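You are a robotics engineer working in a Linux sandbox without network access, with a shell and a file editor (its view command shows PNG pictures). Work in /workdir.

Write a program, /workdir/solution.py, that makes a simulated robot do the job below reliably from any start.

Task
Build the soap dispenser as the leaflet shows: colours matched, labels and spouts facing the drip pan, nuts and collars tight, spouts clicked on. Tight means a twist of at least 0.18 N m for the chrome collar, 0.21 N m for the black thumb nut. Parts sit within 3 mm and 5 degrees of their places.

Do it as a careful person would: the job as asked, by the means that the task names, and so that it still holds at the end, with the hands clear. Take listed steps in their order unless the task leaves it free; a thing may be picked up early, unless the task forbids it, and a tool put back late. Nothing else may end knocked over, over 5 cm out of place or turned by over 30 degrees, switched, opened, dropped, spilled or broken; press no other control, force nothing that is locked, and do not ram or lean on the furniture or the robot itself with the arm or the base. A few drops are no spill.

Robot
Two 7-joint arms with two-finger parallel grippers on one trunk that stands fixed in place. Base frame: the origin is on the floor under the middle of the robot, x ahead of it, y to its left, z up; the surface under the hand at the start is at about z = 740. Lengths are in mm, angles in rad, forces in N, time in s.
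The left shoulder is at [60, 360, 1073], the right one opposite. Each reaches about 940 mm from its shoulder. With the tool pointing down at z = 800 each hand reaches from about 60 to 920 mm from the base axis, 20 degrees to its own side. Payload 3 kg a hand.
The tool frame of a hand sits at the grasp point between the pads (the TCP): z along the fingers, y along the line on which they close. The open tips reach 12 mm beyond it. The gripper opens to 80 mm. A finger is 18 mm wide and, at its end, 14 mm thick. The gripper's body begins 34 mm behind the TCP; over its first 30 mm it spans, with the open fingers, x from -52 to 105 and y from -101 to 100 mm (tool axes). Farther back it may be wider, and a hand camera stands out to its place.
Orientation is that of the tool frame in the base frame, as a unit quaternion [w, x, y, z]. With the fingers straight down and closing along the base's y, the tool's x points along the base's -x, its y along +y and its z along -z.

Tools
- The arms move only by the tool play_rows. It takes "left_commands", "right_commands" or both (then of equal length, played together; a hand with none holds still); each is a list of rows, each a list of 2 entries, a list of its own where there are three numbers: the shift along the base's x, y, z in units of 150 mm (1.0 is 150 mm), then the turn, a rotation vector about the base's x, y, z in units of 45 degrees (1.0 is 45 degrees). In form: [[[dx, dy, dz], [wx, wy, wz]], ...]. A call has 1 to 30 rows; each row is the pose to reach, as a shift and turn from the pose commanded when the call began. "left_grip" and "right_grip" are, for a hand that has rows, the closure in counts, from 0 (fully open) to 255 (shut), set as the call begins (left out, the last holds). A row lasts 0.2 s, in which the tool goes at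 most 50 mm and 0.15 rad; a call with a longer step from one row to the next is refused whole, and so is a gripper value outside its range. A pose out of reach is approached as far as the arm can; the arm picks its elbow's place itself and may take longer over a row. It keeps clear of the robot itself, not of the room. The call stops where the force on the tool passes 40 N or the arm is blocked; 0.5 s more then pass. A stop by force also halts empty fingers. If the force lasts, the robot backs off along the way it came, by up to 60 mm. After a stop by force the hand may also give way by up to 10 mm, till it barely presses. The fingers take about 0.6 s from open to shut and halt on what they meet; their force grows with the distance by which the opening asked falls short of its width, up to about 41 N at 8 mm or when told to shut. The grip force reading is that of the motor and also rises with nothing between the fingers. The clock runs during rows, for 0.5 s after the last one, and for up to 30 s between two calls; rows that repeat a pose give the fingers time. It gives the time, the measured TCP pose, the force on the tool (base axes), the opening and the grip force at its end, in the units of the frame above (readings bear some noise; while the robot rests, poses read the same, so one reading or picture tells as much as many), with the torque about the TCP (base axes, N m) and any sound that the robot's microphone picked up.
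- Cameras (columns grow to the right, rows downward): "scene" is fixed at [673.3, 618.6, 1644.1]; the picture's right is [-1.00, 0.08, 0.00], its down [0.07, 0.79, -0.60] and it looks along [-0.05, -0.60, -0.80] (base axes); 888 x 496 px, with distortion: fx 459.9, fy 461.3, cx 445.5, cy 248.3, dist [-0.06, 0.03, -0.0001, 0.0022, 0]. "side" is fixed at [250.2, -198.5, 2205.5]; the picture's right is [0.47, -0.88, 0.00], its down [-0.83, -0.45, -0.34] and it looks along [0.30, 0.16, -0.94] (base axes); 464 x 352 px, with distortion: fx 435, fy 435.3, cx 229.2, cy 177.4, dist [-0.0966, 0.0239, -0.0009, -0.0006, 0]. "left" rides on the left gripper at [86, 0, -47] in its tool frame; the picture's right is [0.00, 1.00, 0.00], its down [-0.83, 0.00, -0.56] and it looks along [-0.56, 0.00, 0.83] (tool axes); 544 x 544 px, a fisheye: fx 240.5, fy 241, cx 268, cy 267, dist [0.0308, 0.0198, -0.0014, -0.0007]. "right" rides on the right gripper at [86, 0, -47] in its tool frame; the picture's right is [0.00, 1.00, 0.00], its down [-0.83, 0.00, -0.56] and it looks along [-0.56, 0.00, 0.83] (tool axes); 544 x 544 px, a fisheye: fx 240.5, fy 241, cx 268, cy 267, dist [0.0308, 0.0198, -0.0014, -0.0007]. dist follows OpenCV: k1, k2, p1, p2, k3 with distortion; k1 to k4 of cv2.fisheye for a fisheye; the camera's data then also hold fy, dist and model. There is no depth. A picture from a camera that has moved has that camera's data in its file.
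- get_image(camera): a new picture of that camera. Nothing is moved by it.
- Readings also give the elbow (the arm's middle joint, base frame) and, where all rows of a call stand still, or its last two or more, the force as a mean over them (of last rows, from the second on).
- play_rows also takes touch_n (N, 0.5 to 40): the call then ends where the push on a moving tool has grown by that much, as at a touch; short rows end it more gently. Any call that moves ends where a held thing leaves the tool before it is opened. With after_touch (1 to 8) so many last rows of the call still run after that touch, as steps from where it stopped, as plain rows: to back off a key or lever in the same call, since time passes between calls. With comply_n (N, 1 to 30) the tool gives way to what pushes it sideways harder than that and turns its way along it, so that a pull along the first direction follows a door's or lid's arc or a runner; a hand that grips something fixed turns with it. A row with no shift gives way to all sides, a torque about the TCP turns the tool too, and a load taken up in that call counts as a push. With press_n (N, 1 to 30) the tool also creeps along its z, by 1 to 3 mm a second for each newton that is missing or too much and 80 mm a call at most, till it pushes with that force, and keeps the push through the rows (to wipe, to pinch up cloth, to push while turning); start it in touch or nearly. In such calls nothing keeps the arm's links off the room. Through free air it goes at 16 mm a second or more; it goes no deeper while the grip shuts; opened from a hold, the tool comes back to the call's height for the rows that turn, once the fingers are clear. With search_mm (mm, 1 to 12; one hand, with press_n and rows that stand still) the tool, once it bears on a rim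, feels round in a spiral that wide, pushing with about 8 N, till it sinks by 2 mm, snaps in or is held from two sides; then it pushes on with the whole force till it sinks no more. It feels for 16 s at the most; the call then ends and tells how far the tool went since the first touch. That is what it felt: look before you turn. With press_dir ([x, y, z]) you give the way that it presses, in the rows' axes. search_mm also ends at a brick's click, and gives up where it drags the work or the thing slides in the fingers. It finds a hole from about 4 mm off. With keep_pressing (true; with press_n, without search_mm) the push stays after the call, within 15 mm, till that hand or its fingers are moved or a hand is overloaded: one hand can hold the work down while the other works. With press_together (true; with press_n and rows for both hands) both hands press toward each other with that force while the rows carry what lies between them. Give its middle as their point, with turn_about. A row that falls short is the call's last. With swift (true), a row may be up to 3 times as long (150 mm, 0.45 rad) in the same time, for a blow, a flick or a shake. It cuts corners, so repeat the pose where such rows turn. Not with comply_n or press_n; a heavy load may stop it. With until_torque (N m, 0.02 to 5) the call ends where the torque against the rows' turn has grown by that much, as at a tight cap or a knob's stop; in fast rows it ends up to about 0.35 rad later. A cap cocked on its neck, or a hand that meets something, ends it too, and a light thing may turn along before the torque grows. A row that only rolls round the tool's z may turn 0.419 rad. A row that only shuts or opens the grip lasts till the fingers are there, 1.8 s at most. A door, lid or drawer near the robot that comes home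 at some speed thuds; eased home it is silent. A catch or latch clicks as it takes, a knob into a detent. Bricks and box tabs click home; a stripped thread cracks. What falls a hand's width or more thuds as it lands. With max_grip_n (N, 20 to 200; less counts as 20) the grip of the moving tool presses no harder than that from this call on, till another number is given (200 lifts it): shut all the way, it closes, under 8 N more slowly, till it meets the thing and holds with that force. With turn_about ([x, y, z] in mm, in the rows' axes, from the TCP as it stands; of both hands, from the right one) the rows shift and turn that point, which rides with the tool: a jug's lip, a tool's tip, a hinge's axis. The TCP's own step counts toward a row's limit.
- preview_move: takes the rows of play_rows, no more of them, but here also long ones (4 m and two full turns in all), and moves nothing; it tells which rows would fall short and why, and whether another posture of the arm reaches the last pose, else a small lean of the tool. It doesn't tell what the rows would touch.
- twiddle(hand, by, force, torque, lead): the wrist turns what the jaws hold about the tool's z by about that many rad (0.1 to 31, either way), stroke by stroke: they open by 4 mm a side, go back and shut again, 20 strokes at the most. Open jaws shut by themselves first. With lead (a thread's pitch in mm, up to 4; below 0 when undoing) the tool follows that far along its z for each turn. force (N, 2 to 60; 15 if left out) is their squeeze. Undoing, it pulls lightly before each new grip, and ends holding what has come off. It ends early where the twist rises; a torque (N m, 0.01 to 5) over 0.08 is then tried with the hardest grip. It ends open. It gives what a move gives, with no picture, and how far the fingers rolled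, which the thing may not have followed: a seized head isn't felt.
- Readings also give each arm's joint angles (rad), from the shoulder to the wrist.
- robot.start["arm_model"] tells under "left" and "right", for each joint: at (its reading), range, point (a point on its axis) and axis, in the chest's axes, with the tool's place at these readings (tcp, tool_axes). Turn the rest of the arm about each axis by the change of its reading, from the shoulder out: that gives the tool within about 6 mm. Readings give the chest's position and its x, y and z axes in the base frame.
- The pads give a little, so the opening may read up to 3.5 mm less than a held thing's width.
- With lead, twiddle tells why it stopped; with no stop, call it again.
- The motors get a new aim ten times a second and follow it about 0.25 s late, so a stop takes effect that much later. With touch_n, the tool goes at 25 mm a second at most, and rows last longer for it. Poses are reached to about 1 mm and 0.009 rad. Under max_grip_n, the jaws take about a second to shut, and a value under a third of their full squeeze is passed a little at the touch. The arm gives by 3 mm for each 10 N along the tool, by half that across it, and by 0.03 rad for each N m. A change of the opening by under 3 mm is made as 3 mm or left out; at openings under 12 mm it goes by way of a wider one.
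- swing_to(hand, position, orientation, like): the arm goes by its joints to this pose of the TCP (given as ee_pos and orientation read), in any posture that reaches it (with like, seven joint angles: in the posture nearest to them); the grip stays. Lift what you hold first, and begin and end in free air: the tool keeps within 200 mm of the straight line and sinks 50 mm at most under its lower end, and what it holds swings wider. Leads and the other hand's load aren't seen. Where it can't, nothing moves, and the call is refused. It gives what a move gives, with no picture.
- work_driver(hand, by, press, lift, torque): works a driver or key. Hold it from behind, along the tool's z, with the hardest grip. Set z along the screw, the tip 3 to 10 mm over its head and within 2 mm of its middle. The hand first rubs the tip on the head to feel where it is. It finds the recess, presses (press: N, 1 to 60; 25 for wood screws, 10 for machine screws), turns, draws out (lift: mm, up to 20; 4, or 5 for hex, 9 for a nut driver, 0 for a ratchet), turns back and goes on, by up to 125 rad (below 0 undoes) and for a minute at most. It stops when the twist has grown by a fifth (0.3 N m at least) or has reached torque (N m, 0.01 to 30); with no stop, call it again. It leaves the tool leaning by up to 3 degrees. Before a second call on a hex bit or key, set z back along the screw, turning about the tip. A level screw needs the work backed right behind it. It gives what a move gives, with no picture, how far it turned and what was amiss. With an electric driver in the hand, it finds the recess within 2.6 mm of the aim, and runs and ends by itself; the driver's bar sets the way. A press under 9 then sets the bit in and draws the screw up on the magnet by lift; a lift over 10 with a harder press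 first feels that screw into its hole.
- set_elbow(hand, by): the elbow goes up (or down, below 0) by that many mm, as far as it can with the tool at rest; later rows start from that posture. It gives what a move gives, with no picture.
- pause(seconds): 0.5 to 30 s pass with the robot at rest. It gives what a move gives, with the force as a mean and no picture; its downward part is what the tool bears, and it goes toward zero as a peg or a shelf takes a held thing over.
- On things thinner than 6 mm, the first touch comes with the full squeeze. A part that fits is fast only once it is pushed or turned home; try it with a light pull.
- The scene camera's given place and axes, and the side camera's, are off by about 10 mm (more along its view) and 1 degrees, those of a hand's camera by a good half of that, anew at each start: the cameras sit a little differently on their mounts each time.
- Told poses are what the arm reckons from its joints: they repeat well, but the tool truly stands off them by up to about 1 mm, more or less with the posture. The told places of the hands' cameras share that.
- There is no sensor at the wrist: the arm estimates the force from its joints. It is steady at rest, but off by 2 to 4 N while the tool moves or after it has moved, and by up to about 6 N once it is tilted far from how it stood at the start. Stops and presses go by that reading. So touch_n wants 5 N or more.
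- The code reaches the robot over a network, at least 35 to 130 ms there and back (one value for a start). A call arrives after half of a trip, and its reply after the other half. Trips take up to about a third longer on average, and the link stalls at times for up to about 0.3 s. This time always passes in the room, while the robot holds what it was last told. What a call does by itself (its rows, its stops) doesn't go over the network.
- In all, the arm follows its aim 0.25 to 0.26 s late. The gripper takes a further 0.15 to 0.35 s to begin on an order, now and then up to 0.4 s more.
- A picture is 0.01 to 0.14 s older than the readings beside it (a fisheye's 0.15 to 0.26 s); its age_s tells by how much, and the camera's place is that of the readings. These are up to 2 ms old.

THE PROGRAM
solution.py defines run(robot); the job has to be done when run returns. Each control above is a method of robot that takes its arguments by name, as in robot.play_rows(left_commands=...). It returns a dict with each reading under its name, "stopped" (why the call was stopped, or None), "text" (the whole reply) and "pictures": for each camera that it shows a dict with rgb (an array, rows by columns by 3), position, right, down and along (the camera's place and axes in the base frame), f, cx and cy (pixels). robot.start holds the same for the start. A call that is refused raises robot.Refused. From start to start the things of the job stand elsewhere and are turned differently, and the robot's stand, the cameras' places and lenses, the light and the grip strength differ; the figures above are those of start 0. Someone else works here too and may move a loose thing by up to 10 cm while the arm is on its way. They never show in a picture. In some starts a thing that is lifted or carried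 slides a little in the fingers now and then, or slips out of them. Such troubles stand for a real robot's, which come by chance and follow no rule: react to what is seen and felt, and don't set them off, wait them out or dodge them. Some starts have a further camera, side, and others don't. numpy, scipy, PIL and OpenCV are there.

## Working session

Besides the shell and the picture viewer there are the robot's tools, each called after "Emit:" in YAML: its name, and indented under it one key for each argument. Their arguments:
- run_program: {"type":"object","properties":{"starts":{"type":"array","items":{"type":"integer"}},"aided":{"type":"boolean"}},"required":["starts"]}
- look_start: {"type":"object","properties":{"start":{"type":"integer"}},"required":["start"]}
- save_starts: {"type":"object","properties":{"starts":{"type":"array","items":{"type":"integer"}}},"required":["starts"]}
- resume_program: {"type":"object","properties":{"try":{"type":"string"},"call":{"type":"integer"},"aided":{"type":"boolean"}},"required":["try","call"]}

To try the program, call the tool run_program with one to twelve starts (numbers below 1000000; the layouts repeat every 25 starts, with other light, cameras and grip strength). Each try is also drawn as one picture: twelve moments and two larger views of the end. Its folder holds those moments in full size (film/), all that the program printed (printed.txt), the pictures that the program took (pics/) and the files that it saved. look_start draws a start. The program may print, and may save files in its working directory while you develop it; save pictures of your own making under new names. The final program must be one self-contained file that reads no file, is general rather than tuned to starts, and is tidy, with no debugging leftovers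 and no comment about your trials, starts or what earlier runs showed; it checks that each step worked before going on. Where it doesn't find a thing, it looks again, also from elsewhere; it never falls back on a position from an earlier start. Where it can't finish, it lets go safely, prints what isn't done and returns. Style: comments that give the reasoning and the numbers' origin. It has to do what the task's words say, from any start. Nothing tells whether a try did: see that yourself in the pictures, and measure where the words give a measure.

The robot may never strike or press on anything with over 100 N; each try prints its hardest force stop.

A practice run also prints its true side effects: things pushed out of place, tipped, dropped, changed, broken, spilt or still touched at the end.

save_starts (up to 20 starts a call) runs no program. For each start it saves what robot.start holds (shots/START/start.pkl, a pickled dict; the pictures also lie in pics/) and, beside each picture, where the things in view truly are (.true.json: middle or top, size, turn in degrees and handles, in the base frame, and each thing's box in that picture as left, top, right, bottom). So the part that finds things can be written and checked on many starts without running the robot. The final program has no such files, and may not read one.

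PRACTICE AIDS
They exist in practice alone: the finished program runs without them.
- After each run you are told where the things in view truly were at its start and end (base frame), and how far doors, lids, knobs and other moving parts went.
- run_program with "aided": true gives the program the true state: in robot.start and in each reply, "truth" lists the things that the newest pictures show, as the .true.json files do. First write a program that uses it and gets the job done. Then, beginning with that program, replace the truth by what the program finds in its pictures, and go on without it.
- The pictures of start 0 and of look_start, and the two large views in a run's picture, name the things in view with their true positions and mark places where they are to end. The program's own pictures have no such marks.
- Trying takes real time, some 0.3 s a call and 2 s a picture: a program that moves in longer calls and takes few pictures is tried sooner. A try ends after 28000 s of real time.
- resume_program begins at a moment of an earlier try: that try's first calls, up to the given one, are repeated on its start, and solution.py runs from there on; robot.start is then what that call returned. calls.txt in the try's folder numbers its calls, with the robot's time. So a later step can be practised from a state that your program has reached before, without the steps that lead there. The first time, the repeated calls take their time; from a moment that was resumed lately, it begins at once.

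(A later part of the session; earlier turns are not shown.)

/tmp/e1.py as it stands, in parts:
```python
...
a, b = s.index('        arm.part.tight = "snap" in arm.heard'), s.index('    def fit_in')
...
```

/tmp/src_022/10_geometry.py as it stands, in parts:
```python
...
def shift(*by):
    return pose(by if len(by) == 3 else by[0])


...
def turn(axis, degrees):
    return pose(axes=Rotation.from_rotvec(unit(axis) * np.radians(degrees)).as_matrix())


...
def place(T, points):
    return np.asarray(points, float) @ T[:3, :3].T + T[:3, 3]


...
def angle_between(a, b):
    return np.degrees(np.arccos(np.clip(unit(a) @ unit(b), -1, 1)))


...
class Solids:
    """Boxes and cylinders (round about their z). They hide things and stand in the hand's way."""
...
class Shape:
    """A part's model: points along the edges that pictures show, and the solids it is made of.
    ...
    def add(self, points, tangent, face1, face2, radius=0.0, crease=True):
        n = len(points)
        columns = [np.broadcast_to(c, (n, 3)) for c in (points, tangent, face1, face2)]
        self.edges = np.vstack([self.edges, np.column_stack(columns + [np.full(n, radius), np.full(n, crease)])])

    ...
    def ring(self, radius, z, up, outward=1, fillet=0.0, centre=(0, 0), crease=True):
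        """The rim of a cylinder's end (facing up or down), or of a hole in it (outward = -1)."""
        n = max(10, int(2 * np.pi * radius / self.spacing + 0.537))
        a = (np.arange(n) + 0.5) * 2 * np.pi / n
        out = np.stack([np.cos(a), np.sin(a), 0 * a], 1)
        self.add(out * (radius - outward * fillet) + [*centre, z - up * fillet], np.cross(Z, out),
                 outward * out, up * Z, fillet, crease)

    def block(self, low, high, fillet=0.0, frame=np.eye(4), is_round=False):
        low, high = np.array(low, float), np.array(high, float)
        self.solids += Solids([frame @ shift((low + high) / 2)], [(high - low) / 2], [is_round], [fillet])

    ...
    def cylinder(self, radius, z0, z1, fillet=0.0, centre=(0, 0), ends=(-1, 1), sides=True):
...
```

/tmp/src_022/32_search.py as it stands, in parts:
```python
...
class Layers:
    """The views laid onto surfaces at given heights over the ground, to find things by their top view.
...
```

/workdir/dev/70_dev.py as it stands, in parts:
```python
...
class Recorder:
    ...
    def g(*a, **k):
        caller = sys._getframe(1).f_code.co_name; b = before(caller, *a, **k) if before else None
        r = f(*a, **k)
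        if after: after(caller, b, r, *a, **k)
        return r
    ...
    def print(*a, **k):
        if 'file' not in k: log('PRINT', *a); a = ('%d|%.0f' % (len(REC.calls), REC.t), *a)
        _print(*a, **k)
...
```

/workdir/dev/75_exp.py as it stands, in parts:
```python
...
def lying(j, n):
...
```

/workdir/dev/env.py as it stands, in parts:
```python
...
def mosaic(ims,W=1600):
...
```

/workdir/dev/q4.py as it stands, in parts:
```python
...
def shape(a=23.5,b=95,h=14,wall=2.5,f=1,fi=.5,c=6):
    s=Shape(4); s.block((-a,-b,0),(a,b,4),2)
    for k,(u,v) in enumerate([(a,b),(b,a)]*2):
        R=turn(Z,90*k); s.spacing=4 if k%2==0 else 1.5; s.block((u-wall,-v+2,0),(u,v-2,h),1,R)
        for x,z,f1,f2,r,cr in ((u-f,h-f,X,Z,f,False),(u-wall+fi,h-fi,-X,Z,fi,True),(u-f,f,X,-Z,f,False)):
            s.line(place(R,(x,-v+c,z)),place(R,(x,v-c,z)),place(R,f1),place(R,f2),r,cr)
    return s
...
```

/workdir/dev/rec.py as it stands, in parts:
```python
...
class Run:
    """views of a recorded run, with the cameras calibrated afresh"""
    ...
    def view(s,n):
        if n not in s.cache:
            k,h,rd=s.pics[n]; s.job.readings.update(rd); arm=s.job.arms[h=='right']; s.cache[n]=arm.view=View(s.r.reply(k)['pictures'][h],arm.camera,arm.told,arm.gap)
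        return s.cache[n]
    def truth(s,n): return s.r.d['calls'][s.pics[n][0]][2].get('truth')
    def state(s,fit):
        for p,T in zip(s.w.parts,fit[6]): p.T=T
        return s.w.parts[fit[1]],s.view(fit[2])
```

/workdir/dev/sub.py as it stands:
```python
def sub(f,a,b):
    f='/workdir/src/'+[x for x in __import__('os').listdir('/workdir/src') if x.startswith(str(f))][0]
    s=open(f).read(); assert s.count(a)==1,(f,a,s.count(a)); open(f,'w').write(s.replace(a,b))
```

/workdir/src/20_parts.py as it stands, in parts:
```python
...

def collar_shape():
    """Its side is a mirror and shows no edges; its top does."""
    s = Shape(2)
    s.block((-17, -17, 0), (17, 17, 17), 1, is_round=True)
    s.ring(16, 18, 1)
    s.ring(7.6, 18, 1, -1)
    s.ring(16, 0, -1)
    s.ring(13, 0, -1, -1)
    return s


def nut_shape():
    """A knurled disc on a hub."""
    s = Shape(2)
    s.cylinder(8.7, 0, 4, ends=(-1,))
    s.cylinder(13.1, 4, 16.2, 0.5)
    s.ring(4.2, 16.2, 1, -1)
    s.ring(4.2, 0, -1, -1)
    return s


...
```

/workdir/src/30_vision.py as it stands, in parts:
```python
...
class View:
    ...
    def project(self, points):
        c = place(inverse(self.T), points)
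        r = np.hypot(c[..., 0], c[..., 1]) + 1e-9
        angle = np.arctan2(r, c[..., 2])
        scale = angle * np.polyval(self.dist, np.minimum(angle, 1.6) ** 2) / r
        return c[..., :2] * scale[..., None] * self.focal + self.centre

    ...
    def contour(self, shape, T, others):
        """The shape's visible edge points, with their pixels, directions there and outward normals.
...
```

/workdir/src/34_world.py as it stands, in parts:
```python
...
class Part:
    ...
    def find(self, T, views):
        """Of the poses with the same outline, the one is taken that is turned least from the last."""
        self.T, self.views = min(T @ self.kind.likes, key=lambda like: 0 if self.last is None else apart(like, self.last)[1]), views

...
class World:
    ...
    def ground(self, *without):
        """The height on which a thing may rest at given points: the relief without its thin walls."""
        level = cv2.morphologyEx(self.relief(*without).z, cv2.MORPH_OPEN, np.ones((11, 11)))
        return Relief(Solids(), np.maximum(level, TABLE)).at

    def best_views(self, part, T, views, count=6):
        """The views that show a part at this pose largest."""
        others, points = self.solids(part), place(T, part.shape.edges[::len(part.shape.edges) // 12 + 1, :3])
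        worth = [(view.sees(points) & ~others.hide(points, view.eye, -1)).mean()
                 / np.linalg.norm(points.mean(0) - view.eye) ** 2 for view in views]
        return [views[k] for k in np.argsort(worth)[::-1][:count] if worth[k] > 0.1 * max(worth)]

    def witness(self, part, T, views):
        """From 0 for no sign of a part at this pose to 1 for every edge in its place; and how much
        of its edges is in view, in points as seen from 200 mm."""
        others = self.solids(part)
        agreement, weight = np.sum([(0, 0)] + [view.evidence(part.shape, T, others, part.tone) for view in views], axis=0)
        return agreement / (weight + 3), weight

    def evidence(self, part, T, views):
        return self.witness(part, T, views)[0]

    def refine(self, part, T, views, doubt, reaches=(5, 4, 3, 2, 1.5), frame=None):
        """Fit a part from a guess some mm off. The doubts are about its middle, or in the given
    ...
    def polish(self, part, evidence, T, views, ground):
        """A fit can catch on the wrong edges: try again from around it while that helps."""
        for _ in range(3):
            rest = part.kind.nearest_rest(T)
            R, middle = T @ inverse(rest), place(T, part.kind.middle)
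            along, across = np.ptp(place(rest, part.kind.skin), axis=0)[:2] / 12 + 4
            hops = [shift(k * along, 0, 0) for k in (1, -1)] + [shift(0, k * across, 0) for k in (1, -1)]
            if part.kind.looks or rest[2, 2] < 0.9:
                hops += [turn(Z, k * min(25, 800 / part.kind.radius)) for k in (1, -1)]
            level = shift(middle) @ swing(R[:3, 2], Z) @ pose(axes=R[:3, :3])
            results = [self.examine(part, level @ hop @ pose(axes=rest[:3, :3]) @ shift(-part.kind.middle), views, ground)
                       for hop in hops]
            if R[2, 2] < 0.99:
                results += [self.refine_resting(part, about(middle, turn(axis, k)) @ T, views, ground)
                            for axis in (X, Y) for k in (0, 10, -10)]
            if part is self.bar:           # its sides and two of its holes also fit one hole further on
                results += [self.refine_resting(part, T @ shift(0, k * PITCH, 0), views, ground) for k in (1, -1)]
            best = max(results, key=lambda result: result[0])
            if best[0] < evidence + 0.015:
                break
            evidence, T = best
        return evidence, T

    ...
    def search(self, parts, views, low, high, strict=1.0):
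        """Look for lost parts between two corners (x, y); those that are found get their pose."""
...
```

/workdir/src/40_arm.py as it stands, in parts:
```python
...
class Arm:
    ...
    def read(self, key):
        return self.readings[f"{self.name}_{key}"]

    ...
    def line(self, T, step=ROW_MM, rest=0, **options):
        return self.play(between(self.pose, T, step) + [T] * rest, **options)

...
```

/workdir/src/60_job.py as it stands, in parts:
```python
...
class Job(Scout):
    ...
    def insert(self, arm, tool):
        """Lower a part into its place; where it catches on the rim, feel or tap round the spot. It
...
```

```bash
cd /workdir && cat dev/k1.py dev/rec.py dev/76_exp.py; grep -n "def ring" -A22 src/10_geometry.py; grep -n "def cylinder" -A18 src/10_geometry.py; grep -n "^class Shape" -A32 src/10_geometry.py
```

```text
exec(open('/workdir/dev/rec.py').read())
ims=[]
for run,pics,c in (('023_start2',(22,23,24),(635,-160,765)),('023_start6',(22,23,24),(638,79,765)),('023_start1',(56,57,58),(626,-207,765)),('023_start1',(64,65,66,67,68,69),(625.7,-287.4,757))):
    R=Run(run)
    for n in pics:
        v=R.view(n); u=v.project(np.array(c,float)); r=int(26*240/np.linalg.norm(v.eye-c)*1.25)
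        im=cv2.getRectSubPix(np.clip(v.image,0,255).astype(np.uint8),(2*r,2*r),tuple(map(float,u)))
        ims.append(label(cv2.resize(im[...,::-1],(300,300),interpolation=cv2.INTER_CUBIC),'%s %d'%(run[4:],n)))
cv2.imwrite('v/a.png',mosaic(ims,1520))
import os; os.chdir('/workdir')
exec(open('/workdir/dev/env.py').read().replace('[1-5]*','[1-6]*'))
class Replay:
    """gives the recorded replies in order"""
    class Refused(Exception): pass
    def __init__(s,name):
        s.d=pickle.load(open(glob.glob(f'runs/{name}/rec.pkl')[0],'rb')); s.start=s.d['start']; s.k=0
    def reply(s,k):
        r=s.d['calls'][k][2]
        if isinstance(r,dict) and r.get('pictures'): r=dict(r,pictures={c:dict(p,rgb=cv2.imdecode(p['rgb'],1)) for c,p in r['pictures'].items()})
        return r
    def __getattr__(s,name):
        def call(**k):
            while s.d['calls'][s.k][0]!=name: s.k+=1
            s.k+=1; return s.reply(s.k-1)
        return call
class Run:
    """views of a recorded run, with the cameras calibrated afresh"""
    def __init__(s,name):
        s.r=r=Replay(name); s.job=j=Job(r); s.w=j.world; s.fits=r.d['fits']; s.pics=[]; rd=dict(r.start); s.cache={}
        for k,(n,kw,q) in enumerate(r.d['calls']):
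            if n=='get_image': s.pics.append((k,kw['camera'],dict(rd)))
            elif isinstance(q,dict): rd.update(q)
        f=f'runs/{name}/cal.pkl'
        if os.path.exists(f) and not os.environ.get('RECAL'):
            cams,s.w.mat.T,s.base=pickle.load(open(f,'rb'))
            for a,c in zip(j.arms,cams): a.camera.__dict__.update(c)
        else:
            j.search_table=lambda v:None; j.travel=lambda *a,**k:None; cnt=itertools.count()
            j.look=lambda arm,T=None,gap=None:s.view(next(cnt)); j.begin(); s.base=s.w.base.T
            pickle.dump(([a.camera.__dict__ for a in j.arms],s.w.mat.T,s.base),open(f,'wb'))
    def view(s,n):
        if n not in s.cache:
            k,h,rd=s.pics[n]; s.job.readings.update(rd); arm=s.job.arms[h=='right']; s.cache[n]=arm.view=View(s.r.reply(k)['pictures'][h],arm.camera,arm.told,arm.gap)
        return s.cache[n]
    def truth(s,n): return s.r.d['calls'][s.pics[n][0]][2].get('truth')
    def state(s,fit):
        for p,T in zip(s.w.parts,fit[6]): p.T=T
        return s.w.parts[fit[1]],s.view(fit[2])

# ---- experiments
KEYS = {581.1: 0, 467.4: 1, 490.9: 2, 548.8: 3, 600.2: 4, 527.4: 5, 588.0: 6, 602.7: 7, 528.1: 8, 563.7: 9, 517.1: 10, 521.8: 11, 634.8: 12, 627.7: 13, 581.8: 14, 508.7: 15, 543.7: 16, 575.4: 17, 559.2: 18, 567.3: 19, 530.0: 20, 564.2: 21, 530.5: 22, 576.2: 23, 523.4: 24}
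_build, _steps = Job.build, Job.steps
def only(test): Job.steps = lambda j: [p for p in _steps(j) if test(p)]
def tr(p):
    t = [t for t in REC.truth if p.kind.name in t['name'] and (p.tone not in POCKETS or p.tone in t['name'])]
    t.sort(key=lambda t: np.linalg.norm(t['centre'] - place(p.T if p.T is not None else p.last, p.kind.middle)))
    return 'truth ' + (f1(t[0]['centre']) + ' t%s' % t[0]['tilt'] if t else '-')
def lay(j, part, r):
    P, w, kind = j.planner, j.world, part.kind
    relief = w.relief(part); grasps, take, start = P.take(part, relief); best = None
    for T, crowded in P.spots(part, kind.rests[r], relief, ()):
        for tip in (0, -12, 12):
            cost, at = P.ways(grasps, np.array([P.tipped(kind, grasps, S, tip) for S in T @ grasps.spins]), HOVER, relief, np.isfinite(take), True)
            m = P.cheapest(grasps, take + cost + crowded + abs(tip) / 4, start, at, np.zeros(take.shape, bool))
            if m and (best is None or m.cost < best.cost): best = m
    if best is None: log('LAY none'); return j.advance(part, (), [part.middle])
    if j.approach(part, best): j.pick(part, best); j.set_down(best.arm, best.to); return True
def flip(j, n):
    w = j.world; j.begin(); w.base.placed = True; j.steps()
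    part = min(w.collars, key=lambda p: j.effort(p) + p.middle[0] / 100); j.bring(part, away=[part.middle])
    for r in (1, 2):
        for _ in range(3):
            try:
                if lay(j, part, r) is True and abs(part.T[2, 2] - part.kind.rests[r][2, 2]) < .3: break
            except Trouble as t: log('EXP trouble', t); j.let_go(); j.find(part)
        T = part.T; j.close_ups(part); log('EXP laid', r, f1(T), tr(part), 'pic', REC.npic - 1)
        try: j.inspect(part); log('EXP seen', f1(part.T[2]))
        except Trouble as t: log('EXP trouble', t); part.T = T
    for _ in range(5):
        try:
            j.find(part); j.advance(part, (), [part.middle]); log('EXP now', f1(part.T[2]), tr(part))
            if part.upright: break
        except Trouble as t: log('EXP trouble', t); j.let_go()
    j.inspect(part); log('EXP end', f1(part.T[2]), tr(part))
def snapped(j, n):
    w = j.world; f = w.flasks[2]; only(lambda p: p is f or p.host is f); _build(j)
    part = w.spouts[2]; aim = tool_at(place(part.seat, (0, 0, 14))); arm = max(j.arms, key=lambda arm: arm.posture(aim)[0])
    j.look(arm, raised(aim, 50), 40)
    for deg in (0, 4, 4, -4, -4, 8, -8, -8, 12, -3, -3, 2, 2):
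        j.lower(arm, aim, 1.5); arm.width = 23.5; arm.grip(0, max_grip_n=30); arm.roll(deg or .1, 2, 0); arm.grip(40)
        arm.line(raised(arm.pose, HOVER), DESCENT, rest=2); e, part.T = w.refine_swivelled(part, part.seat, 24, [j.look(arm)], SNUG)
        log('EXP rolled', deg, 'yaw %.1f' % part.yaw, 'e%.2f' % e)
def build(j):
    n = KEYS[min(KEYS, key=lambda k: abs(k - j.robot.start['left_ee_pos'][0]))]; log('START', n)
    (snapped if n == 23 else flip)(j, n)
Job.build = build
202:    def ring(self, radius, z, up, outward=1, fillet=0.0, centre=(0, 0), crease=True):
203-        """The rim of a cylinder's end (facing up or down), or of a hole in it (outward = -1)."""
204-        n = max(10, int(2 * np.pi * radius / self.spacing + 0.537))
205-        a = (np.arange(n) + 0.5) * 2 * np.pi / n
206-        out = np.stack([np.cos(a), np.sin(a), 0 * a], 1)
207-        self.add(out * (radius - outward * fillet) + [*centre, z - up * fillet], np.cross(Z, out),
208-                 outward * out, up * Z, fillet, crease)
209-
210-    def block(self, low, high, fillet=0.0, frame=np.eye(4), is_round=False):
211-        low, high = np.array(low, float), np.array(high, float)
212-        self.solids += Solids([frame @ shift((low + high) / 2)], [(high - low) / 2], [is_round], [fillet])
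213-
214-    def box(self, low, high, fillet=0.0, frame=np.eye(4), crease=True, foot=True, solid=True):
215-        if solid:
216-            self.block(low, high, fillet, frame)
217-        inner = np.array([np.add(low, fillet), np.subtract(high, fillet)], float)
218-        for k, i, j in itertools.product(range(3), range(2), range(2)):
219-            u, v = (k + 1) % 3, (k + 2) % 3
220-            ends = inner.copy()
221-            ends[:, u], ends[:, v] = inner[i, u], inner[j, v]
222-            if foot or ends[1, 2] > inner[0, 2]:
223-                self.line(*place(frame, ends), (2 * i - 1) * frame[:3, u], (2 * j - 1) * frame[:3, v], fillet, crease)
224-
225:    def cylinder(self, radius, z0, z1, fillet=0.0, centre=(0, 0), ends=(-1, 1), sides=True):
226-        cx, cy = centre
227-        self.block((cx - radius, cy - radius, z0), (cx + radius, cy + radius, z1), fillet, is_round=True)
228-        for up in ends:
229-            self.ring(radius, z1 if up > 0 else z0, up, 1, fillet, centre)
230-        if sides:
231-            bottom, top = (cx, cy, z0 + fillet), (cx, cy, z1 - fillet)
232-            self.line(bottom, top, 0 * Z, 0 * Z, radius)
233-            self.line(top, bottom, 0 * Z, 0 * Z, radius)
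234-
235-    def join(self, other, T):
236-        e = other.edges
237-        turned = [e[:, k:k + 3] @ T[:3, :3].T for k in (3, 6, 9)]
238-        self.edges = np.vstack([self.edges, np.column_stack([place(T, e[:, :3]), *turned, e[:, 12:]])])
239-        self.solids += other.solids.at(T)
240-
241-    def contour(self, T, eye):
242-        """The edges that face the eye: points, tangents, outward normals, and which are outline."""
243-        e = self.edges
180:class Shape:
181-    """A part's model: points along the edges that pictures show, and the solids it is made of.
182-
183-    Each edge point has a tangent, the normals of the two faces that meet there, and a radius by
184-    which the edge is rounded. The side of a cylinder is its axis with that radius and no faces.
185-    """
186-
187-    def __init__(self, spacing=2.5):
188-        self.spacing = spacing
189-        self.edges = np.zeros((0, 14))
190-        self.solids = Solids()
191-
192-    def add(self, points, tangent, face1, face2, radius=0.0, crease=True):
193-        n = len(points)
194-        columns = [np.broadcast_to(c, (n, 3)) for c in (points, tangent, face1, face2)]
195-        self.edges = np.vstack([self.edges, np.column_stack(columns + [np.full(n, radius), np.full(n, crease)])])
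196-
197-    def line(self, a, b, face1, face2, radius=0.0, crease=True):
198-        a, b = np.array(a, float), np.array(b, float)
199-        n = max(1, int(np.linalg.norm(b - a) / self.spacing + 0.537))
200-        self.add(a + np.outer((np.arange(n) + 0.5) / n, b - a), unit(b - a), face1, face2, radius, crease)
201-
202-    def ring(self, radius, z, up, outward=1, fillet=0.0, centre=(0, 0), crease=True):
203-        """The rim of a cylinder's end (facing up or down), or of a hole in it (outward = -1)."""
204-        n = max(10, int(2 * np.pi * radius / self.spacing + 0.537))
205-        a = (np.arange(n) + 0.5) * 2 * np.pi / n
206-        out = np.stack([np.cos(a), np.sin(a), 0 * a], 1)
207-        self.add(out * (radius - outward * fillet) + [*centre, z - up * fillet], np.cross(Z, out),
208-                 outward * out, up * Z, fillet, crease)
209-
210-    def block(self, low, high, fillet=0.0, frame=np.eye(4), is_round=False):
211-        low, high = np.array(low, float), np.array(high, float)
212-        self.solids += Solids([frame @ shift((low + high) / 2)], [(high - low) / 2], [is_round], [fillet])
```

```bash
cd /workdir && cat > dev/k2.py <<'EOF'
exec(open('/workdir/dev/rec.py').read())
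def mk(items):
    s=Shape(2); s.block((-17,-17,0),(17,17,17),1,is_round=True)
    for it in items:
        if it[0]=='side':
            s.line((0,0,1),(0,0,17),0*Z,0*Z,it[1]); s.line((0,0,17),(0,0,1),0*Z,0*Z,it[1])
        else: s.ring(*it)
    return s
cases=(('023_start2',(22,23,24),(635,-160,765),1),('023_start6',(22,23,24),(638,79,765),1),('023_start1',(56,57,58),(626,-207,765),1),('023_start1',(64,65,66),(625.7,-287.4,757),2),('023_start1',(67,68,69),(625.7,-287.4,757),2))
ims=[]
for run,pics,c,r in cases:
    R=Run(run); w=R.w; views=[R.view(n) for n in pics]; part=w.collars[0]
    for p in w.parts: p.T=None
    t=min((t for t in R.truth(pics[-1]) if 'collar' in t['name']),key=lambda t:np.linalg.norm(np.array(t['centre'])-c)); c=np.array(t['centre'])
    part.shape=mk([(17,18,1),(7.6,18,1,-1),(17,0,-1),(13,0,-1,-1),('side',17)])
    rest=part.kind.rests[r]
    res=[]
    for yaw in range(0,360,15) if r==1 else (0,):
        T=turn(Z,yaw)@rest; T=shift(c-place(T,(0,0,9)))@T
        res.append(w.refine(part,T,views,(1.5,1.5,.1,.05,.05,8)))
    e,T=max(res,key=lambda x:x[0]); print(run,pics,'e%.2f'%e,np.round(place(T,(0,0,9))-c,1),t['size'])
    for name,f in (('top',lambda r:(r,18,1)),('bot',lambda r:(r,0,-1)),('side',lambda r:('side',r))):
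        out=[]
        for rad in (15,15.5,16,16.5,17,17.5):
            part.shape=mk([f(rad)]); out.append('%.2f'%w.witness(part,T,views)[0])
        print('  ',name,*out,'w%.0f'%w.witness(part,T,views)[1])
    for name,f,rs in (('hole',lambda r:(r,18,1,-1),(7,7.5,8,8.5)),('bore',lambda r:(r,0,-1,-1),(12,12.5,13,13.5,14,14.5))):
        out=[]
        for rad in rs:
            part.shape=mk([f(rad)]); out.append('%.2f'%w.witness(part,T,views)[0])
        print('  ',name,*out,'w%.0f'%w.witness(part,T,views)[1])
    part.shape=mk([(17,18,1),(7.6,18,1,-1),(17,0,-1),(13,0,-1,-1),('side',17)])
    for v in views:
        u=v.project(c); rr=int(26*240/np.linalg.norm(v.eye-c)*1.25); k=300/(2*rr)
        im=cv2.resize(cv2.getRectSubPix(np.clip(v.image,0,255).astype(np.uint8),(2*rr,2*rr),tuple(map(float,u)))[...,::-1],(300,300),interpolation=cv2.INTER_CUBIC)
        for q in v.contour(part.shape,T,Solids())[1]: cv2.circle(im,tuple(map(int,(q-u)*k+150)),1,(0,0,255),-1)
        ims.append(im)
cv2.imwrite('v/a.png',mosaic(ims,1520))
EOF
python dev/k2.py
```

```text
023_start2 (22, 23, 24) e0.40 [0.1 0.  0. ] [34.0, 34.0, 18.0]
   top 0.28 0.37 0.39 0.39 0.28 0.20 w281
   bot 0.49 0.34 0.35 0.46 0.45 0.40 w234
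   side 0.00 0.00 0.00 0.64 0.52 0.37 w105
   hole 0.28 0.42 0.53 0.57 w116
   bore 0.22 0.31 0.37 0.46 0.53 0.50 w106
023_start6 (22, 23, 24) e0.45 [ 0.6  0.3 -0. ] [34.0, 34.0, 18.0]
   top 0.33 0.33 0.38 0.39 0.42 0.34 w174
   bot 0.54 0.51 0.48 0.44 0.39 0.26 w334
   side 0.00 0.00 0.00 0.55 0.57 0.47 w108
   hole 0.00 0.00 0.00 0.00 w0
   bore 0.34 0.44 0.49 0.56 0.56 0.55 w292
023_start1 (56, 57, 58) e0.12 [-0.2  0.2  0. ] [34.0, 34.0, 18.0]
   top 0.00 0.00 0.00 0.05 0.06 0.06 w0
   bot 0.03 0.05 0.04 0.05 0.05 0.05 w0
   side 0.00 0.00 0.00 0.00 0.00 0.00 w0
   hole 0.00 0.00 0.00 0.00 w0
   bore 0.03 0.03 0.03 0.02 0.03 0.03 w0
023_start1 (64, 65, 66) e-0.08 [ 0.1 -0.  -0. ] [34.0, 34.0, 18.0]
   top -0.09 -0.09 -0.09 -0.10 -0.10 -0.10 w1
   bot 0.00 0.00 0.00 0.00 0.00 0.00 w0
   side 0.00 0.00 0.00 0.02 0.02 0.02 w0
   hole 0.00 0.00 0.00 0.00 w0
   bore 0.00 0.00 0.00 0.00 0.00 0.00 w0
023_start1 (67, 68, 69) e-0.08 [ 0.1 -0.  -0. ] [34.0, 34.0, 18.0]
   top -0.09 -0.10 -0.10 -0.10 -0.10 -0.10 w1
   bot 0.00 0.00 0.00 0.00 0.00 0.00 w0
   side 0.00 0.00 0.00 0.02 0.02 0.02 w0
   hole 0.00 0.00 0.00 0.00 w0
   bore 0.00 0.00 0.00 0.00 0.00 0.00 w0
```

View /workdir/v/a.png

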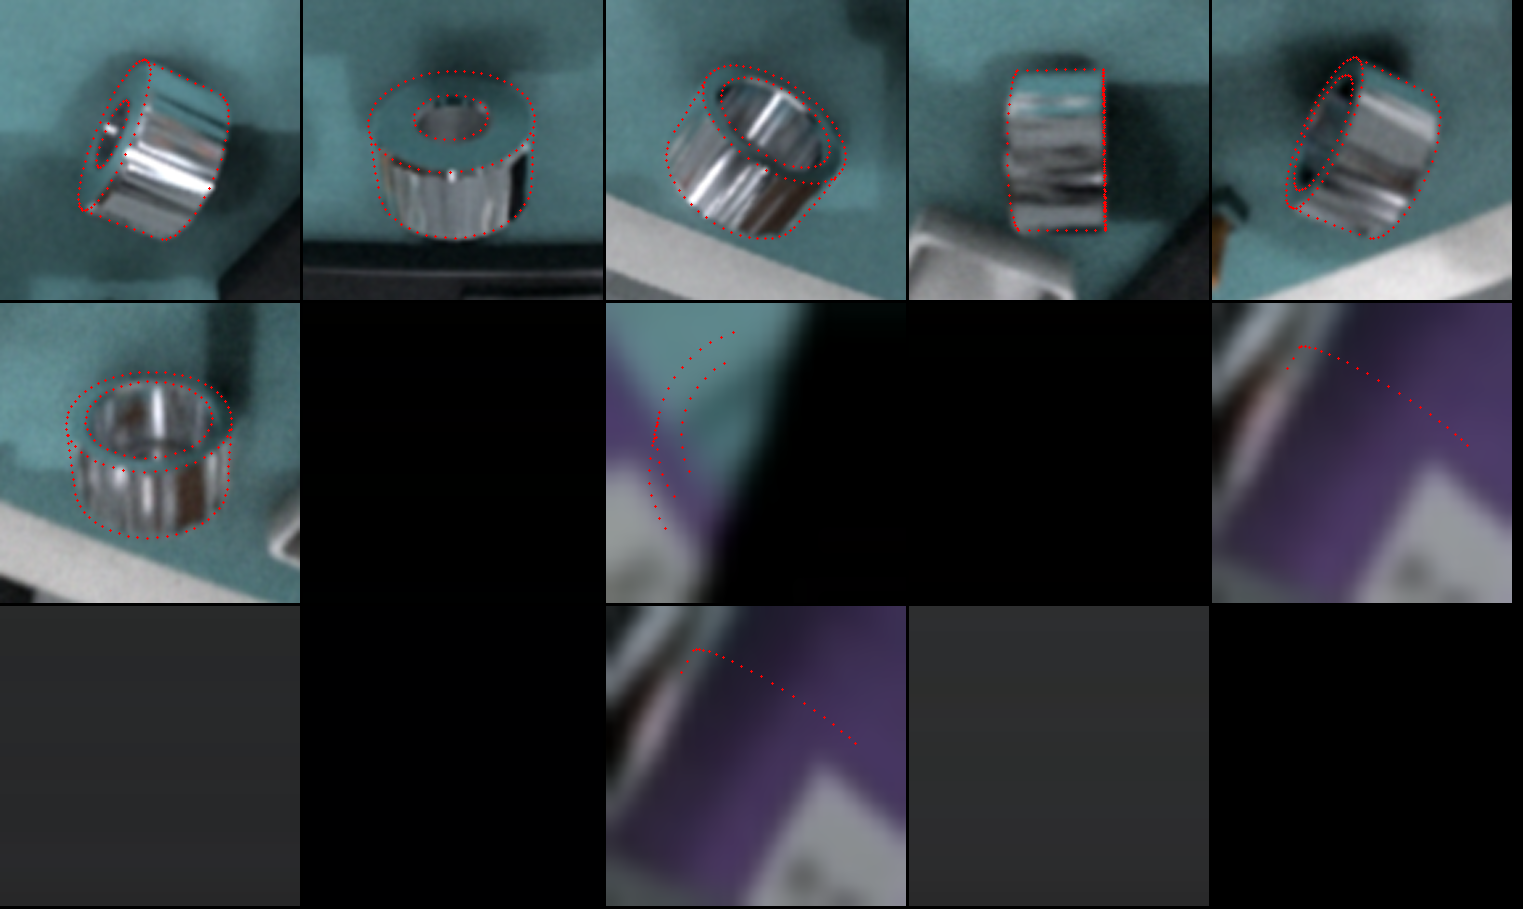

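```bash
cd /workdir && sed -n 241,258p src/10_geometry.py && cat > /tmp/e2.py <<'EOF'
import sys; sys.path.insert(0,'dev')
from sub import sub
s=open('src/20_parts.py').read()
a,b=s.index('def collar_shape'),s.index('def nut_shape')
s=s[:a]+'''class CollarShape(Shape):
    """Chrome shows only where it mirrors the room and not the mat, which is on the face that is up.
    Where that is its round side, the room is drawn out into streaks along the axis."""

    def __init__(self):
        super().__init__(2)
        self.block((-17, -17, 0), (17, 17, 17), 1, is_round=True)
        self.ring(16, 18, 1)
        self.ring(7.6, 18, 1, -1)
        self.flipped, self.lying = Shape(2), Shape(2)
        self.flipped.ring(16.5, 0, -1)
        self.flipped.ring(14, 0, -1, -1)
        self.lying.cylinder(16.7, 0, 18)
        self.lying.ring(14, 0, -1, -1)
        self.lying.ring(8, 18, 1, -1)
        for R in (turn(Z, degrees) for degrees in range(0, 360, 30)):
            self.lying.line(place(R, (17, 0, 3)), place(R, (17, 0, 15)), R[:3, 0], R[:3, 0])

    def contour(self, T, eye):
        return (super() if T[2, 2] > 0.6 else self.flipped if T[2, 2] < -0.6 else self.lying).contour(T, eye)


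'''+s[b:]
s=s.replace('collar_shape()','CollarShape()')
open('src/20_parts.py','w').write(s)
EOF
python /tmp/e2.py && cat > dev/k3.py <<'EOF'
exec(open('/workdir/dev/rec.py').read())
cases=(('023_start2',(22,23,24),(635,-160,765),1),('023_start6',(22,23,24),(638,79,765),1),('023_start1',(56,57,58),(626,-207,765),1),('023_start1',(64,65,66),(625.7,-287.4,757),2),('023_start1',(67,68,69),(625.7,-287.4,757),2))
for run,pics,c,r in cases:
    R=Run(run); w=R.w; views=[R.view(n) for n in pics]; c=np.array(c,float)
    f=[f for f in R.fits if f[2]<=pics[0]][-1]; R.state(f)
    part=min(w.collars,key=lambda p:-1 if p.T is None else np.linalg.norm(p.middle-c)); part.T=None; part.last=shift(c)
    rest=part.kind.rests[r]; res=[]
    for yaw in range(0,360,15) if r==1 else (0,):
        T=turn(Z,yaw)@rest; T=shift(c-place(T,(0,0,9)))@T
        res.append(w.refine(part,T,views,(1.5,1.5,.1,.05,.05,8)))
    e,T=max(res,key=lambda x:x[0]); print(run,pics,'true e%.2f'%e,np.round(place(T,(0,0,9))-c,1),np.round(T[:3,2],2),end=' | ')
    for wide in (70,200):
        part.T=None; w.search([part],views,c[:2]-wide,c[:2]+wide,0.5)
        print('None' if part.T is None else ('e%.2f'%w.evidence(part,part.T,views),np.round(place(part.T,(0,0,9))-c,1).tolist(),np.round(part.T[:3,2],2).tolist()),end=' ')
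    print()
EOF
python dev/k3.py
```

```text
    def contour(self, T, eye):
        """The edges that face the eye: points, tangents, outward normals, and which are outline."""
        e = self.edges
        points, tangent, face1, face2, radius = e[:, :3], e[:, 3:6], e[:, 6:9], e[:, 9:12], e[:, 12:13]
        sight = place(inverse(T), eye) - points
        across = sight - tangent * (sight * tangent).sum(1, keepdims=True)
        side = unit(np.cross(tangent, sight))
        both = face1 + face2
        side[(side * both).sum(1) < 0] *= -1
        front1, front2 = (face1 * sight).sum(1) > 0, (face2 * sight).sum(1) > 0
        outline = (front1 != front2) | ~both.any(1)
        # A rounded edge shows where the sight line grazes it.
        sine = np.minimum(radius / np.linalg.norm(across, axis=1, keepdims=True), 0.9)
        grazed = side * np.sqrt(1 - sine ** 2) + unit(across) * sine
        points = points + radius * np.where(outline[:, None], grazed, unit(both))
        keep = outline | (front1 & front2 & (e[:, 13] > 0))
        R = T[:3, :3]
        return place(T, points[keep]), tangent[keep] @ R.T, side[keep] @ R.T, outline[keep], np.flatnonzero(keep)
023_start2 (22, 23, 24) true e0.48 [-0.   0.7 -0. ] [-1.   -0.02  0.  ] | ('e0.40', [0.9, 0.6, -0.0], [1.0, 0.09, -0.0]) None 
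023_start6 (22, 23, 24) true e0.49 [ 0.9 -0.2  0. ] [-0.86 -0.51  0.  ] | ('e0.60', [4.7, -59.6, 8.0], [-0.72, 0.03, 0.7]) ('e0.60', [4.7, -59.6, 8.0], [-0.72, 0.03, 0.7]) 
023_start1 (56, 57, 58) true e0.49 [-0.6 -0.1  0. ] [-1. -0.  0.] | ('e0.47', [39.2, 59.7, 1.5], [0.74, -0.06, 0.67]) ('e0.39', [2.7, 117.5, 2.0], [0.72, 0.0, 0.69]) 
023_start1 (64, 65, 66) true e0.43 [-0.3  0.4 -0. ] [ 0. -0. -1.] | ('e0.55', [-2.6, 3.0, -1.0], [-0.0, -0.0, -1.0]) ('e0.55', [-2.6, 3.0, -1.0], [-0.0, -0.0, -1.0]) 
023_start1 (67, 68, 69) true e0.45 [ 0.2  0.5 -0. ] [ 0. -0. -1.] | ('e0.63', [-48.9, 57.7, -1.9], [-0.7, 0.0, 0.71]) ('e0.66', [-2.4, 4.0, -1.0], [-0.0, 0.0, -1.0]) 
```

```bash
cd /workdir && cat > dev/k4.py <<'EOF'
exec(open('/workdir/dev/rec.py').read())
import sys
for run in sys.argv[1:]:
    R=Run(run); w=R.w; f=next(f for f in R.fits if f[0]!='begin'); R.state(f); n=max(g[2] for g in R.fits if g[0]=='begin')
    views=[R.view(k) for k in range(2,n+1)]; x,y,_=w.mat.T[:3,3]
    old=[p.T for p in w.collars]; out=['%.2f'%w.evidence(p,p.T,w.best_views(p,p.T,views)) for p in w.collars if p.T is not None]
    extra=Part('collar'); w.parts.append(extra); kind=extra.kind; rests=kind.unheld
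    for r in rests:
        kind.unheld=[r]; extra.T=None; rad,kind.radius,seen=kind.radius,kind.radius,kind.seen; kind.seen=0.0
        w.search([extra],views,(x-203,y-570),(x+262,y+570)); kind.seen=seen
        out.append('| none' if extra.T is None else '| %.2f z%.1f'%(w.evidence(extra,extra.T,extra.views),extra.T[2,2]))
    kind.unheld=rests; print(run,*out,flush=True)
EOF
(python dev/k4.py 022_start0 022_start10 022_start12 022_start13 022_start15 022_start18 023_start1 & python dev/k4.py 022_start21 022_start22 022_start23 022_start4 022_start7 022_start9; wait) 2>&1 | tail -20
```

```text
022_start21 0.80 0.72 0.72 | 0.49 z1.0 | 0.25 z0.1 | 0.25 z0.1
022_start0 0.76 0.73 0.72 | 0.28 z0.3 | 0.28 z0.3 | 0.28 z0.3
022_start22 0.84 0.77 0.77 | 0.31 z1.0 | 0.28 z0.0 | 0.34 z-0.9
022_start10 0.85 0.83 0.69 | 0.21 z-0.0 | 0.21 z-0.0 | 0.21 z-0.0
022_start23 0.66 0.65 0.64 | 0.29 z0.9 | 0.18 z-0.0 | 0.44 z-0.9
022_start12 0.81 0.73 0.67 | 0.43 z1.0 | 0.56 z0.6 | 0.56 z0.6
022_start4 0.79 0.73 0.67 | 0.30 z1.0 | 0.29 z-0.1 | 0.32 z-0.9
022_start13 0.80 0.73 0.69 | 0.44 z0.8 | 0.18 z-0.0 | 0.41 z-1.0
022_start7 0.81 0.76 0.72 | 0.47 z0.7 | 0.47 z0.7 | 0.47 z0.7
022_start9 0.85 0.83 0.82 | 0.36 z1.0 | 0.25 z-0.0 | 0.44 z-0.9
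022_start15 0.75 0.68 0.64 | 0.56 z0.8 | 0.26 z0.3 | 0.37 z-0.9
022_start18 0.75 0.73 0.67 | 0.37 z1.0 | 0.26 z0.1 | 0.37 z-0.9
023_start1 0.81 0.78 0.05 | 0.72 z1.0 | 0.72 z1.0 | 0.58 z-1.0
```

```bash
cd /workdir && cat > dev/k5.py <<'EOF'
exec(open('/workdir/dev/rec.py').read())
cases=(('023_start2',(22,23,24),(635,-160,765),1),('023_start6',(22,23,24),(638,79,765),1),('023_start1',(56,57,58),(626,-207,765),1))
def streaks(s,step,z0=3,z1=15):
    for R in (turn(Z,d) for d in range(0,360,step)): s.line(place(R,(17,0,z0)),place(R,(17,0,z1)),R[:3,0],R[:3,0])
def arcs(s,r):
    n=52; a=(np.arange(n)+.5)*2*np.pi/n; out=np.stack([np.cos(a),np.sin(a),0*a],1)
    for z in (0,18): s.add(out*r+[0,0,z],np.cross(Z,out),out,out)
def mk(*fs):
    s=Shape(2)
    for f in fs: f(s)
    return s
V={'streak':mk(lambda s:streaks(s,30)),'arcs':mk(lambda s:arcs(s,17)),'arcs16.5':mk(lambda s:arcs(s,16.5)),'holes':mk(lambda s:s.ring(14,0,-1,-1),lambda s:s.ring(8,18,1,-1)),
   'all':mk(lambda s:streaks(s,30),lambda s:arcs(s,16.7),lambda s:s.ring(14,0,-1,-1),lambda s:s.ring(8,18,1,-1)),
   'all15':mk(lambda s:streaks(s,15),lambda s:arcs(s,16.7),lambda s:s.ring(14,0,-1,-1),lambda s:s.ring(8,18,1,-1))}
for run,pics,c,r in cases:
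    R=Run(run); w=R.w; views=[R.view(n) for n in pics]; c=np.array(c,float)
    f=[f for f in R.fits if f[2]<=pics[0]][-1]; R.state(f)
    part=min(w.collars,key=lambda p:-1 if p.T is None else np.linalg.norm(p.middle-c)); part.T=None; part.last=shift(c)
    rest=part.kind.rests[r]; res=[]; part.shape.lying=V['all']
    for yaw in range(0,360,15):
        T=turn(Z,yaw)@rest; T=shift(c-place(T,(0,0,9)))@T
        res.append(w.refine(part,T,views,(1.5,1.5,.1,.05,.05,8)))
    e,T=max(res,key=lambda x:x[0]); print(run,end=' ')
    for k,s in V.items():
        part.shape.lying=s; print(k,'%.2f/%.0f'%w.witness(part,T,views),end=' ')
    for k in ('all','all15'):
        part.shape.lying=V[k]; L=Layers(views,c[:2]-200,c[:2]+200,w.ground())
        seeds=L.find(part.shape,rest,np.arange(0,360,8),None,14)
        print('\n   ',k,[('%.2f'%sc,int(np.linalg.norm(place(S,(0,0,9))-c)),int(angle_between(S[:3,2],T[:3,2]))) for sc,S in seeds[:6]],end='')
    print()
EOF
python dev/k5.py
```

```text
023_start2 streak 0.62/239 arcs 0.43/342 arcs16.5 0.45/341 holes 0.53/209 all 0.52/790 all15 0.54/1042 
    all [('0.39', 117, 167), ('0.37', 2, 0), ('0.35', 132, 88), ('0.33', 96, 7), ('0.33', 140, 88), ('0.31', 81, 103)]
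    all15 [('0.40', 0, 0), ('0.38', 82, 103), ('0.34', 117, 167), ('0.31', 111, 103), ('0.30', 95, 80), ('0.29', 128, 175)]
023_start6 streak 0.51/251 arcs 0.41/340 arcs16.5 0.45/339 holes 0.62/279 all 0.52/869 all15 0.53/1133 
    all [('0.30', 130, 53), ('0.30', 120, 37), ('0.29', 2, 2), ('0.28', 76, 146), ('0.27', 56, 146), ('0.27', 54, 66)]
    all15 [('0.37', 61, 58), ('0.32', 2, 2), ('0.30', 79, 50), ('0.29', 86, 58), ('0.28', 122, 133), ('0.28', 132, 53)]
023_start1 streak 0.56/228 arcs 0.46/340 arcs16.5 0.50/339 holes 0.57/212 all 0.54/779 all15 0.57/1047 
    all [('0.42', 2, 1), ('0.40', 106, 89), ('0.39', 90, 102), ('0.36', 135, 1), ('0.35', 86, 1), ('0.35', 78, 89)]
    all15 [('0.46', 0, 1), ('0.45', 103, 166), ('0.40', 70, 94), ('0.38', 80, 97), ('0.37', 90, 169), ('0.36', 88, 102)]
```

```bash
cd /workdir && cat > /tmp/e3.py <<'EOF'
import sys; sys.path.insert(0,'dev')
from sub import sub
s=open('src/20_parts.py').read()
a,b=s.index('        self.lying.cylinder(16.7'),s.index('    def contour(self, T, eye):')
s=s[:a]+'''        self.lying.ring(14, 0, -1, -1)
        self.lying.ring(8, 18, 1, -1)
        for k, out in enumerate(np.array([turn(Z, 7.5 * k)[:3, 0] for k in range(48)])):
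            self.lying.add(16.7 * out + np.outer((0, 18), Z), np.cross(Z, out), out, out)
            if k % 2:
                self.lying.line(17 * out + 3 * Z, 17 * out + 15 * Z, out, out)

'''+s[b:]
open('src/20_parts.py','w').write(s)
sub(34,'''            level = shift(middle) @ swing''','''            if abs(rest[2, 2]) < 0.5:      # from above, the two ends of what lies look much alike
                hops.append(turn(Z, 180))
            level = shift(middle) @ swing''')
EOF
python /tmp/e3.py && python dev/k3.py && (python dev/k4.py 022_start0 022_start10 022_start12 022_start13 & python dev/k4.py 022_start21 022_start22 022_start23 022_start4; wait) 2>&1 | tail -20
```

```text
023_start2 (22, 23, 24) true e0.55 [0.  0.1 0. ] [-1.   -0.02 -0.  ] | ('e0.54', [-0.0, 0.7, -0.0], [-1.0, -0.01, -0.0]) ('e0.54', [-0.0, 0.7, -0.0], [-1.0, -0.01, -0.0]) 
023_start6 (22, 23, 24) true e0.49 [ 0.9 -0.2 -0. ] [-0.86 -0.51  0.  ] | ('e0.60', [4.7, -59.6, 8.0], [-0.72, 0.03, 0.7]) ('e0.60', [4.7, -59.6, 8.0], [-0.72, 0.03, 0.7]) 
023_start1 (56, 57, 58) true e0.52 [-0.7 -0.4  0. ] [-1.   -0.02 -0.  ] | ('e0.52', [-0.7, -0.4, -0.0], [-1.0, -0.02, -0.0]) ('e0.52', [-0.7, -0.4, -0.0], [-1.0, -0.02, -0.0]) 
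023_start1 (64, 65, 66) true e0.43 [-0.3  0.4 -0. ] [ 0. -0. -1.] | ('e0.55', [-2.6, 3.0, -1.0], [-0.0, -0.0, -1.0]) ('e0.55', [-2.6, 3.0, -1.0], [-0.0, -0.0, -1.0]) 
023_start1 (67, 68, 69) true e0.45 [ 0.2  0.5 -0. ] [ 0. -0. -1.] | ('e0.63', [-48.9, 57.7, -1.9], [-0.7, 0.0, 0.71]) ('e0.66', [-2.4, 4.0, -1.0], [-0.0, 0.0, -1.0]) 
022_start21 0.80 0.72 0.72 | 0.49 z1.0 | 0.23 z0.0 | 0.24 z0.0
022_start0 0.76 0.73 0.72 | 0.23 z0.0 | 0.26 z0.0 | 0.23 z0.0
022_start22 0.84 0.77 0.77 | 0.31 z1.0 | 0.31 z-0.0 | 0.34 z-0.9
022_start10 0.85 0.83 0.69 | 0.21 z0.0 | 0.21 z0.0 | 0.21 z0.0
022_start23 0.66 0.65 0.64 | 0.20 z-0.0 | 0.25 z-0.0 | 0.20 z-0.0
022_start12 0.81 0.73 0.67 | 0.43 z1.0 | 0.28 z-0.0 | 0.56 z0.6
022_start4 0.79 0.73 0.67 | 0.30 z1.0 | 0.20 z-0.0 | 0.20 z-0.0
022_start13 0.80 0.73 0.69 | 0.22 z-0.0 | 0.32 z0.0 | 0.22 z-0.0
```

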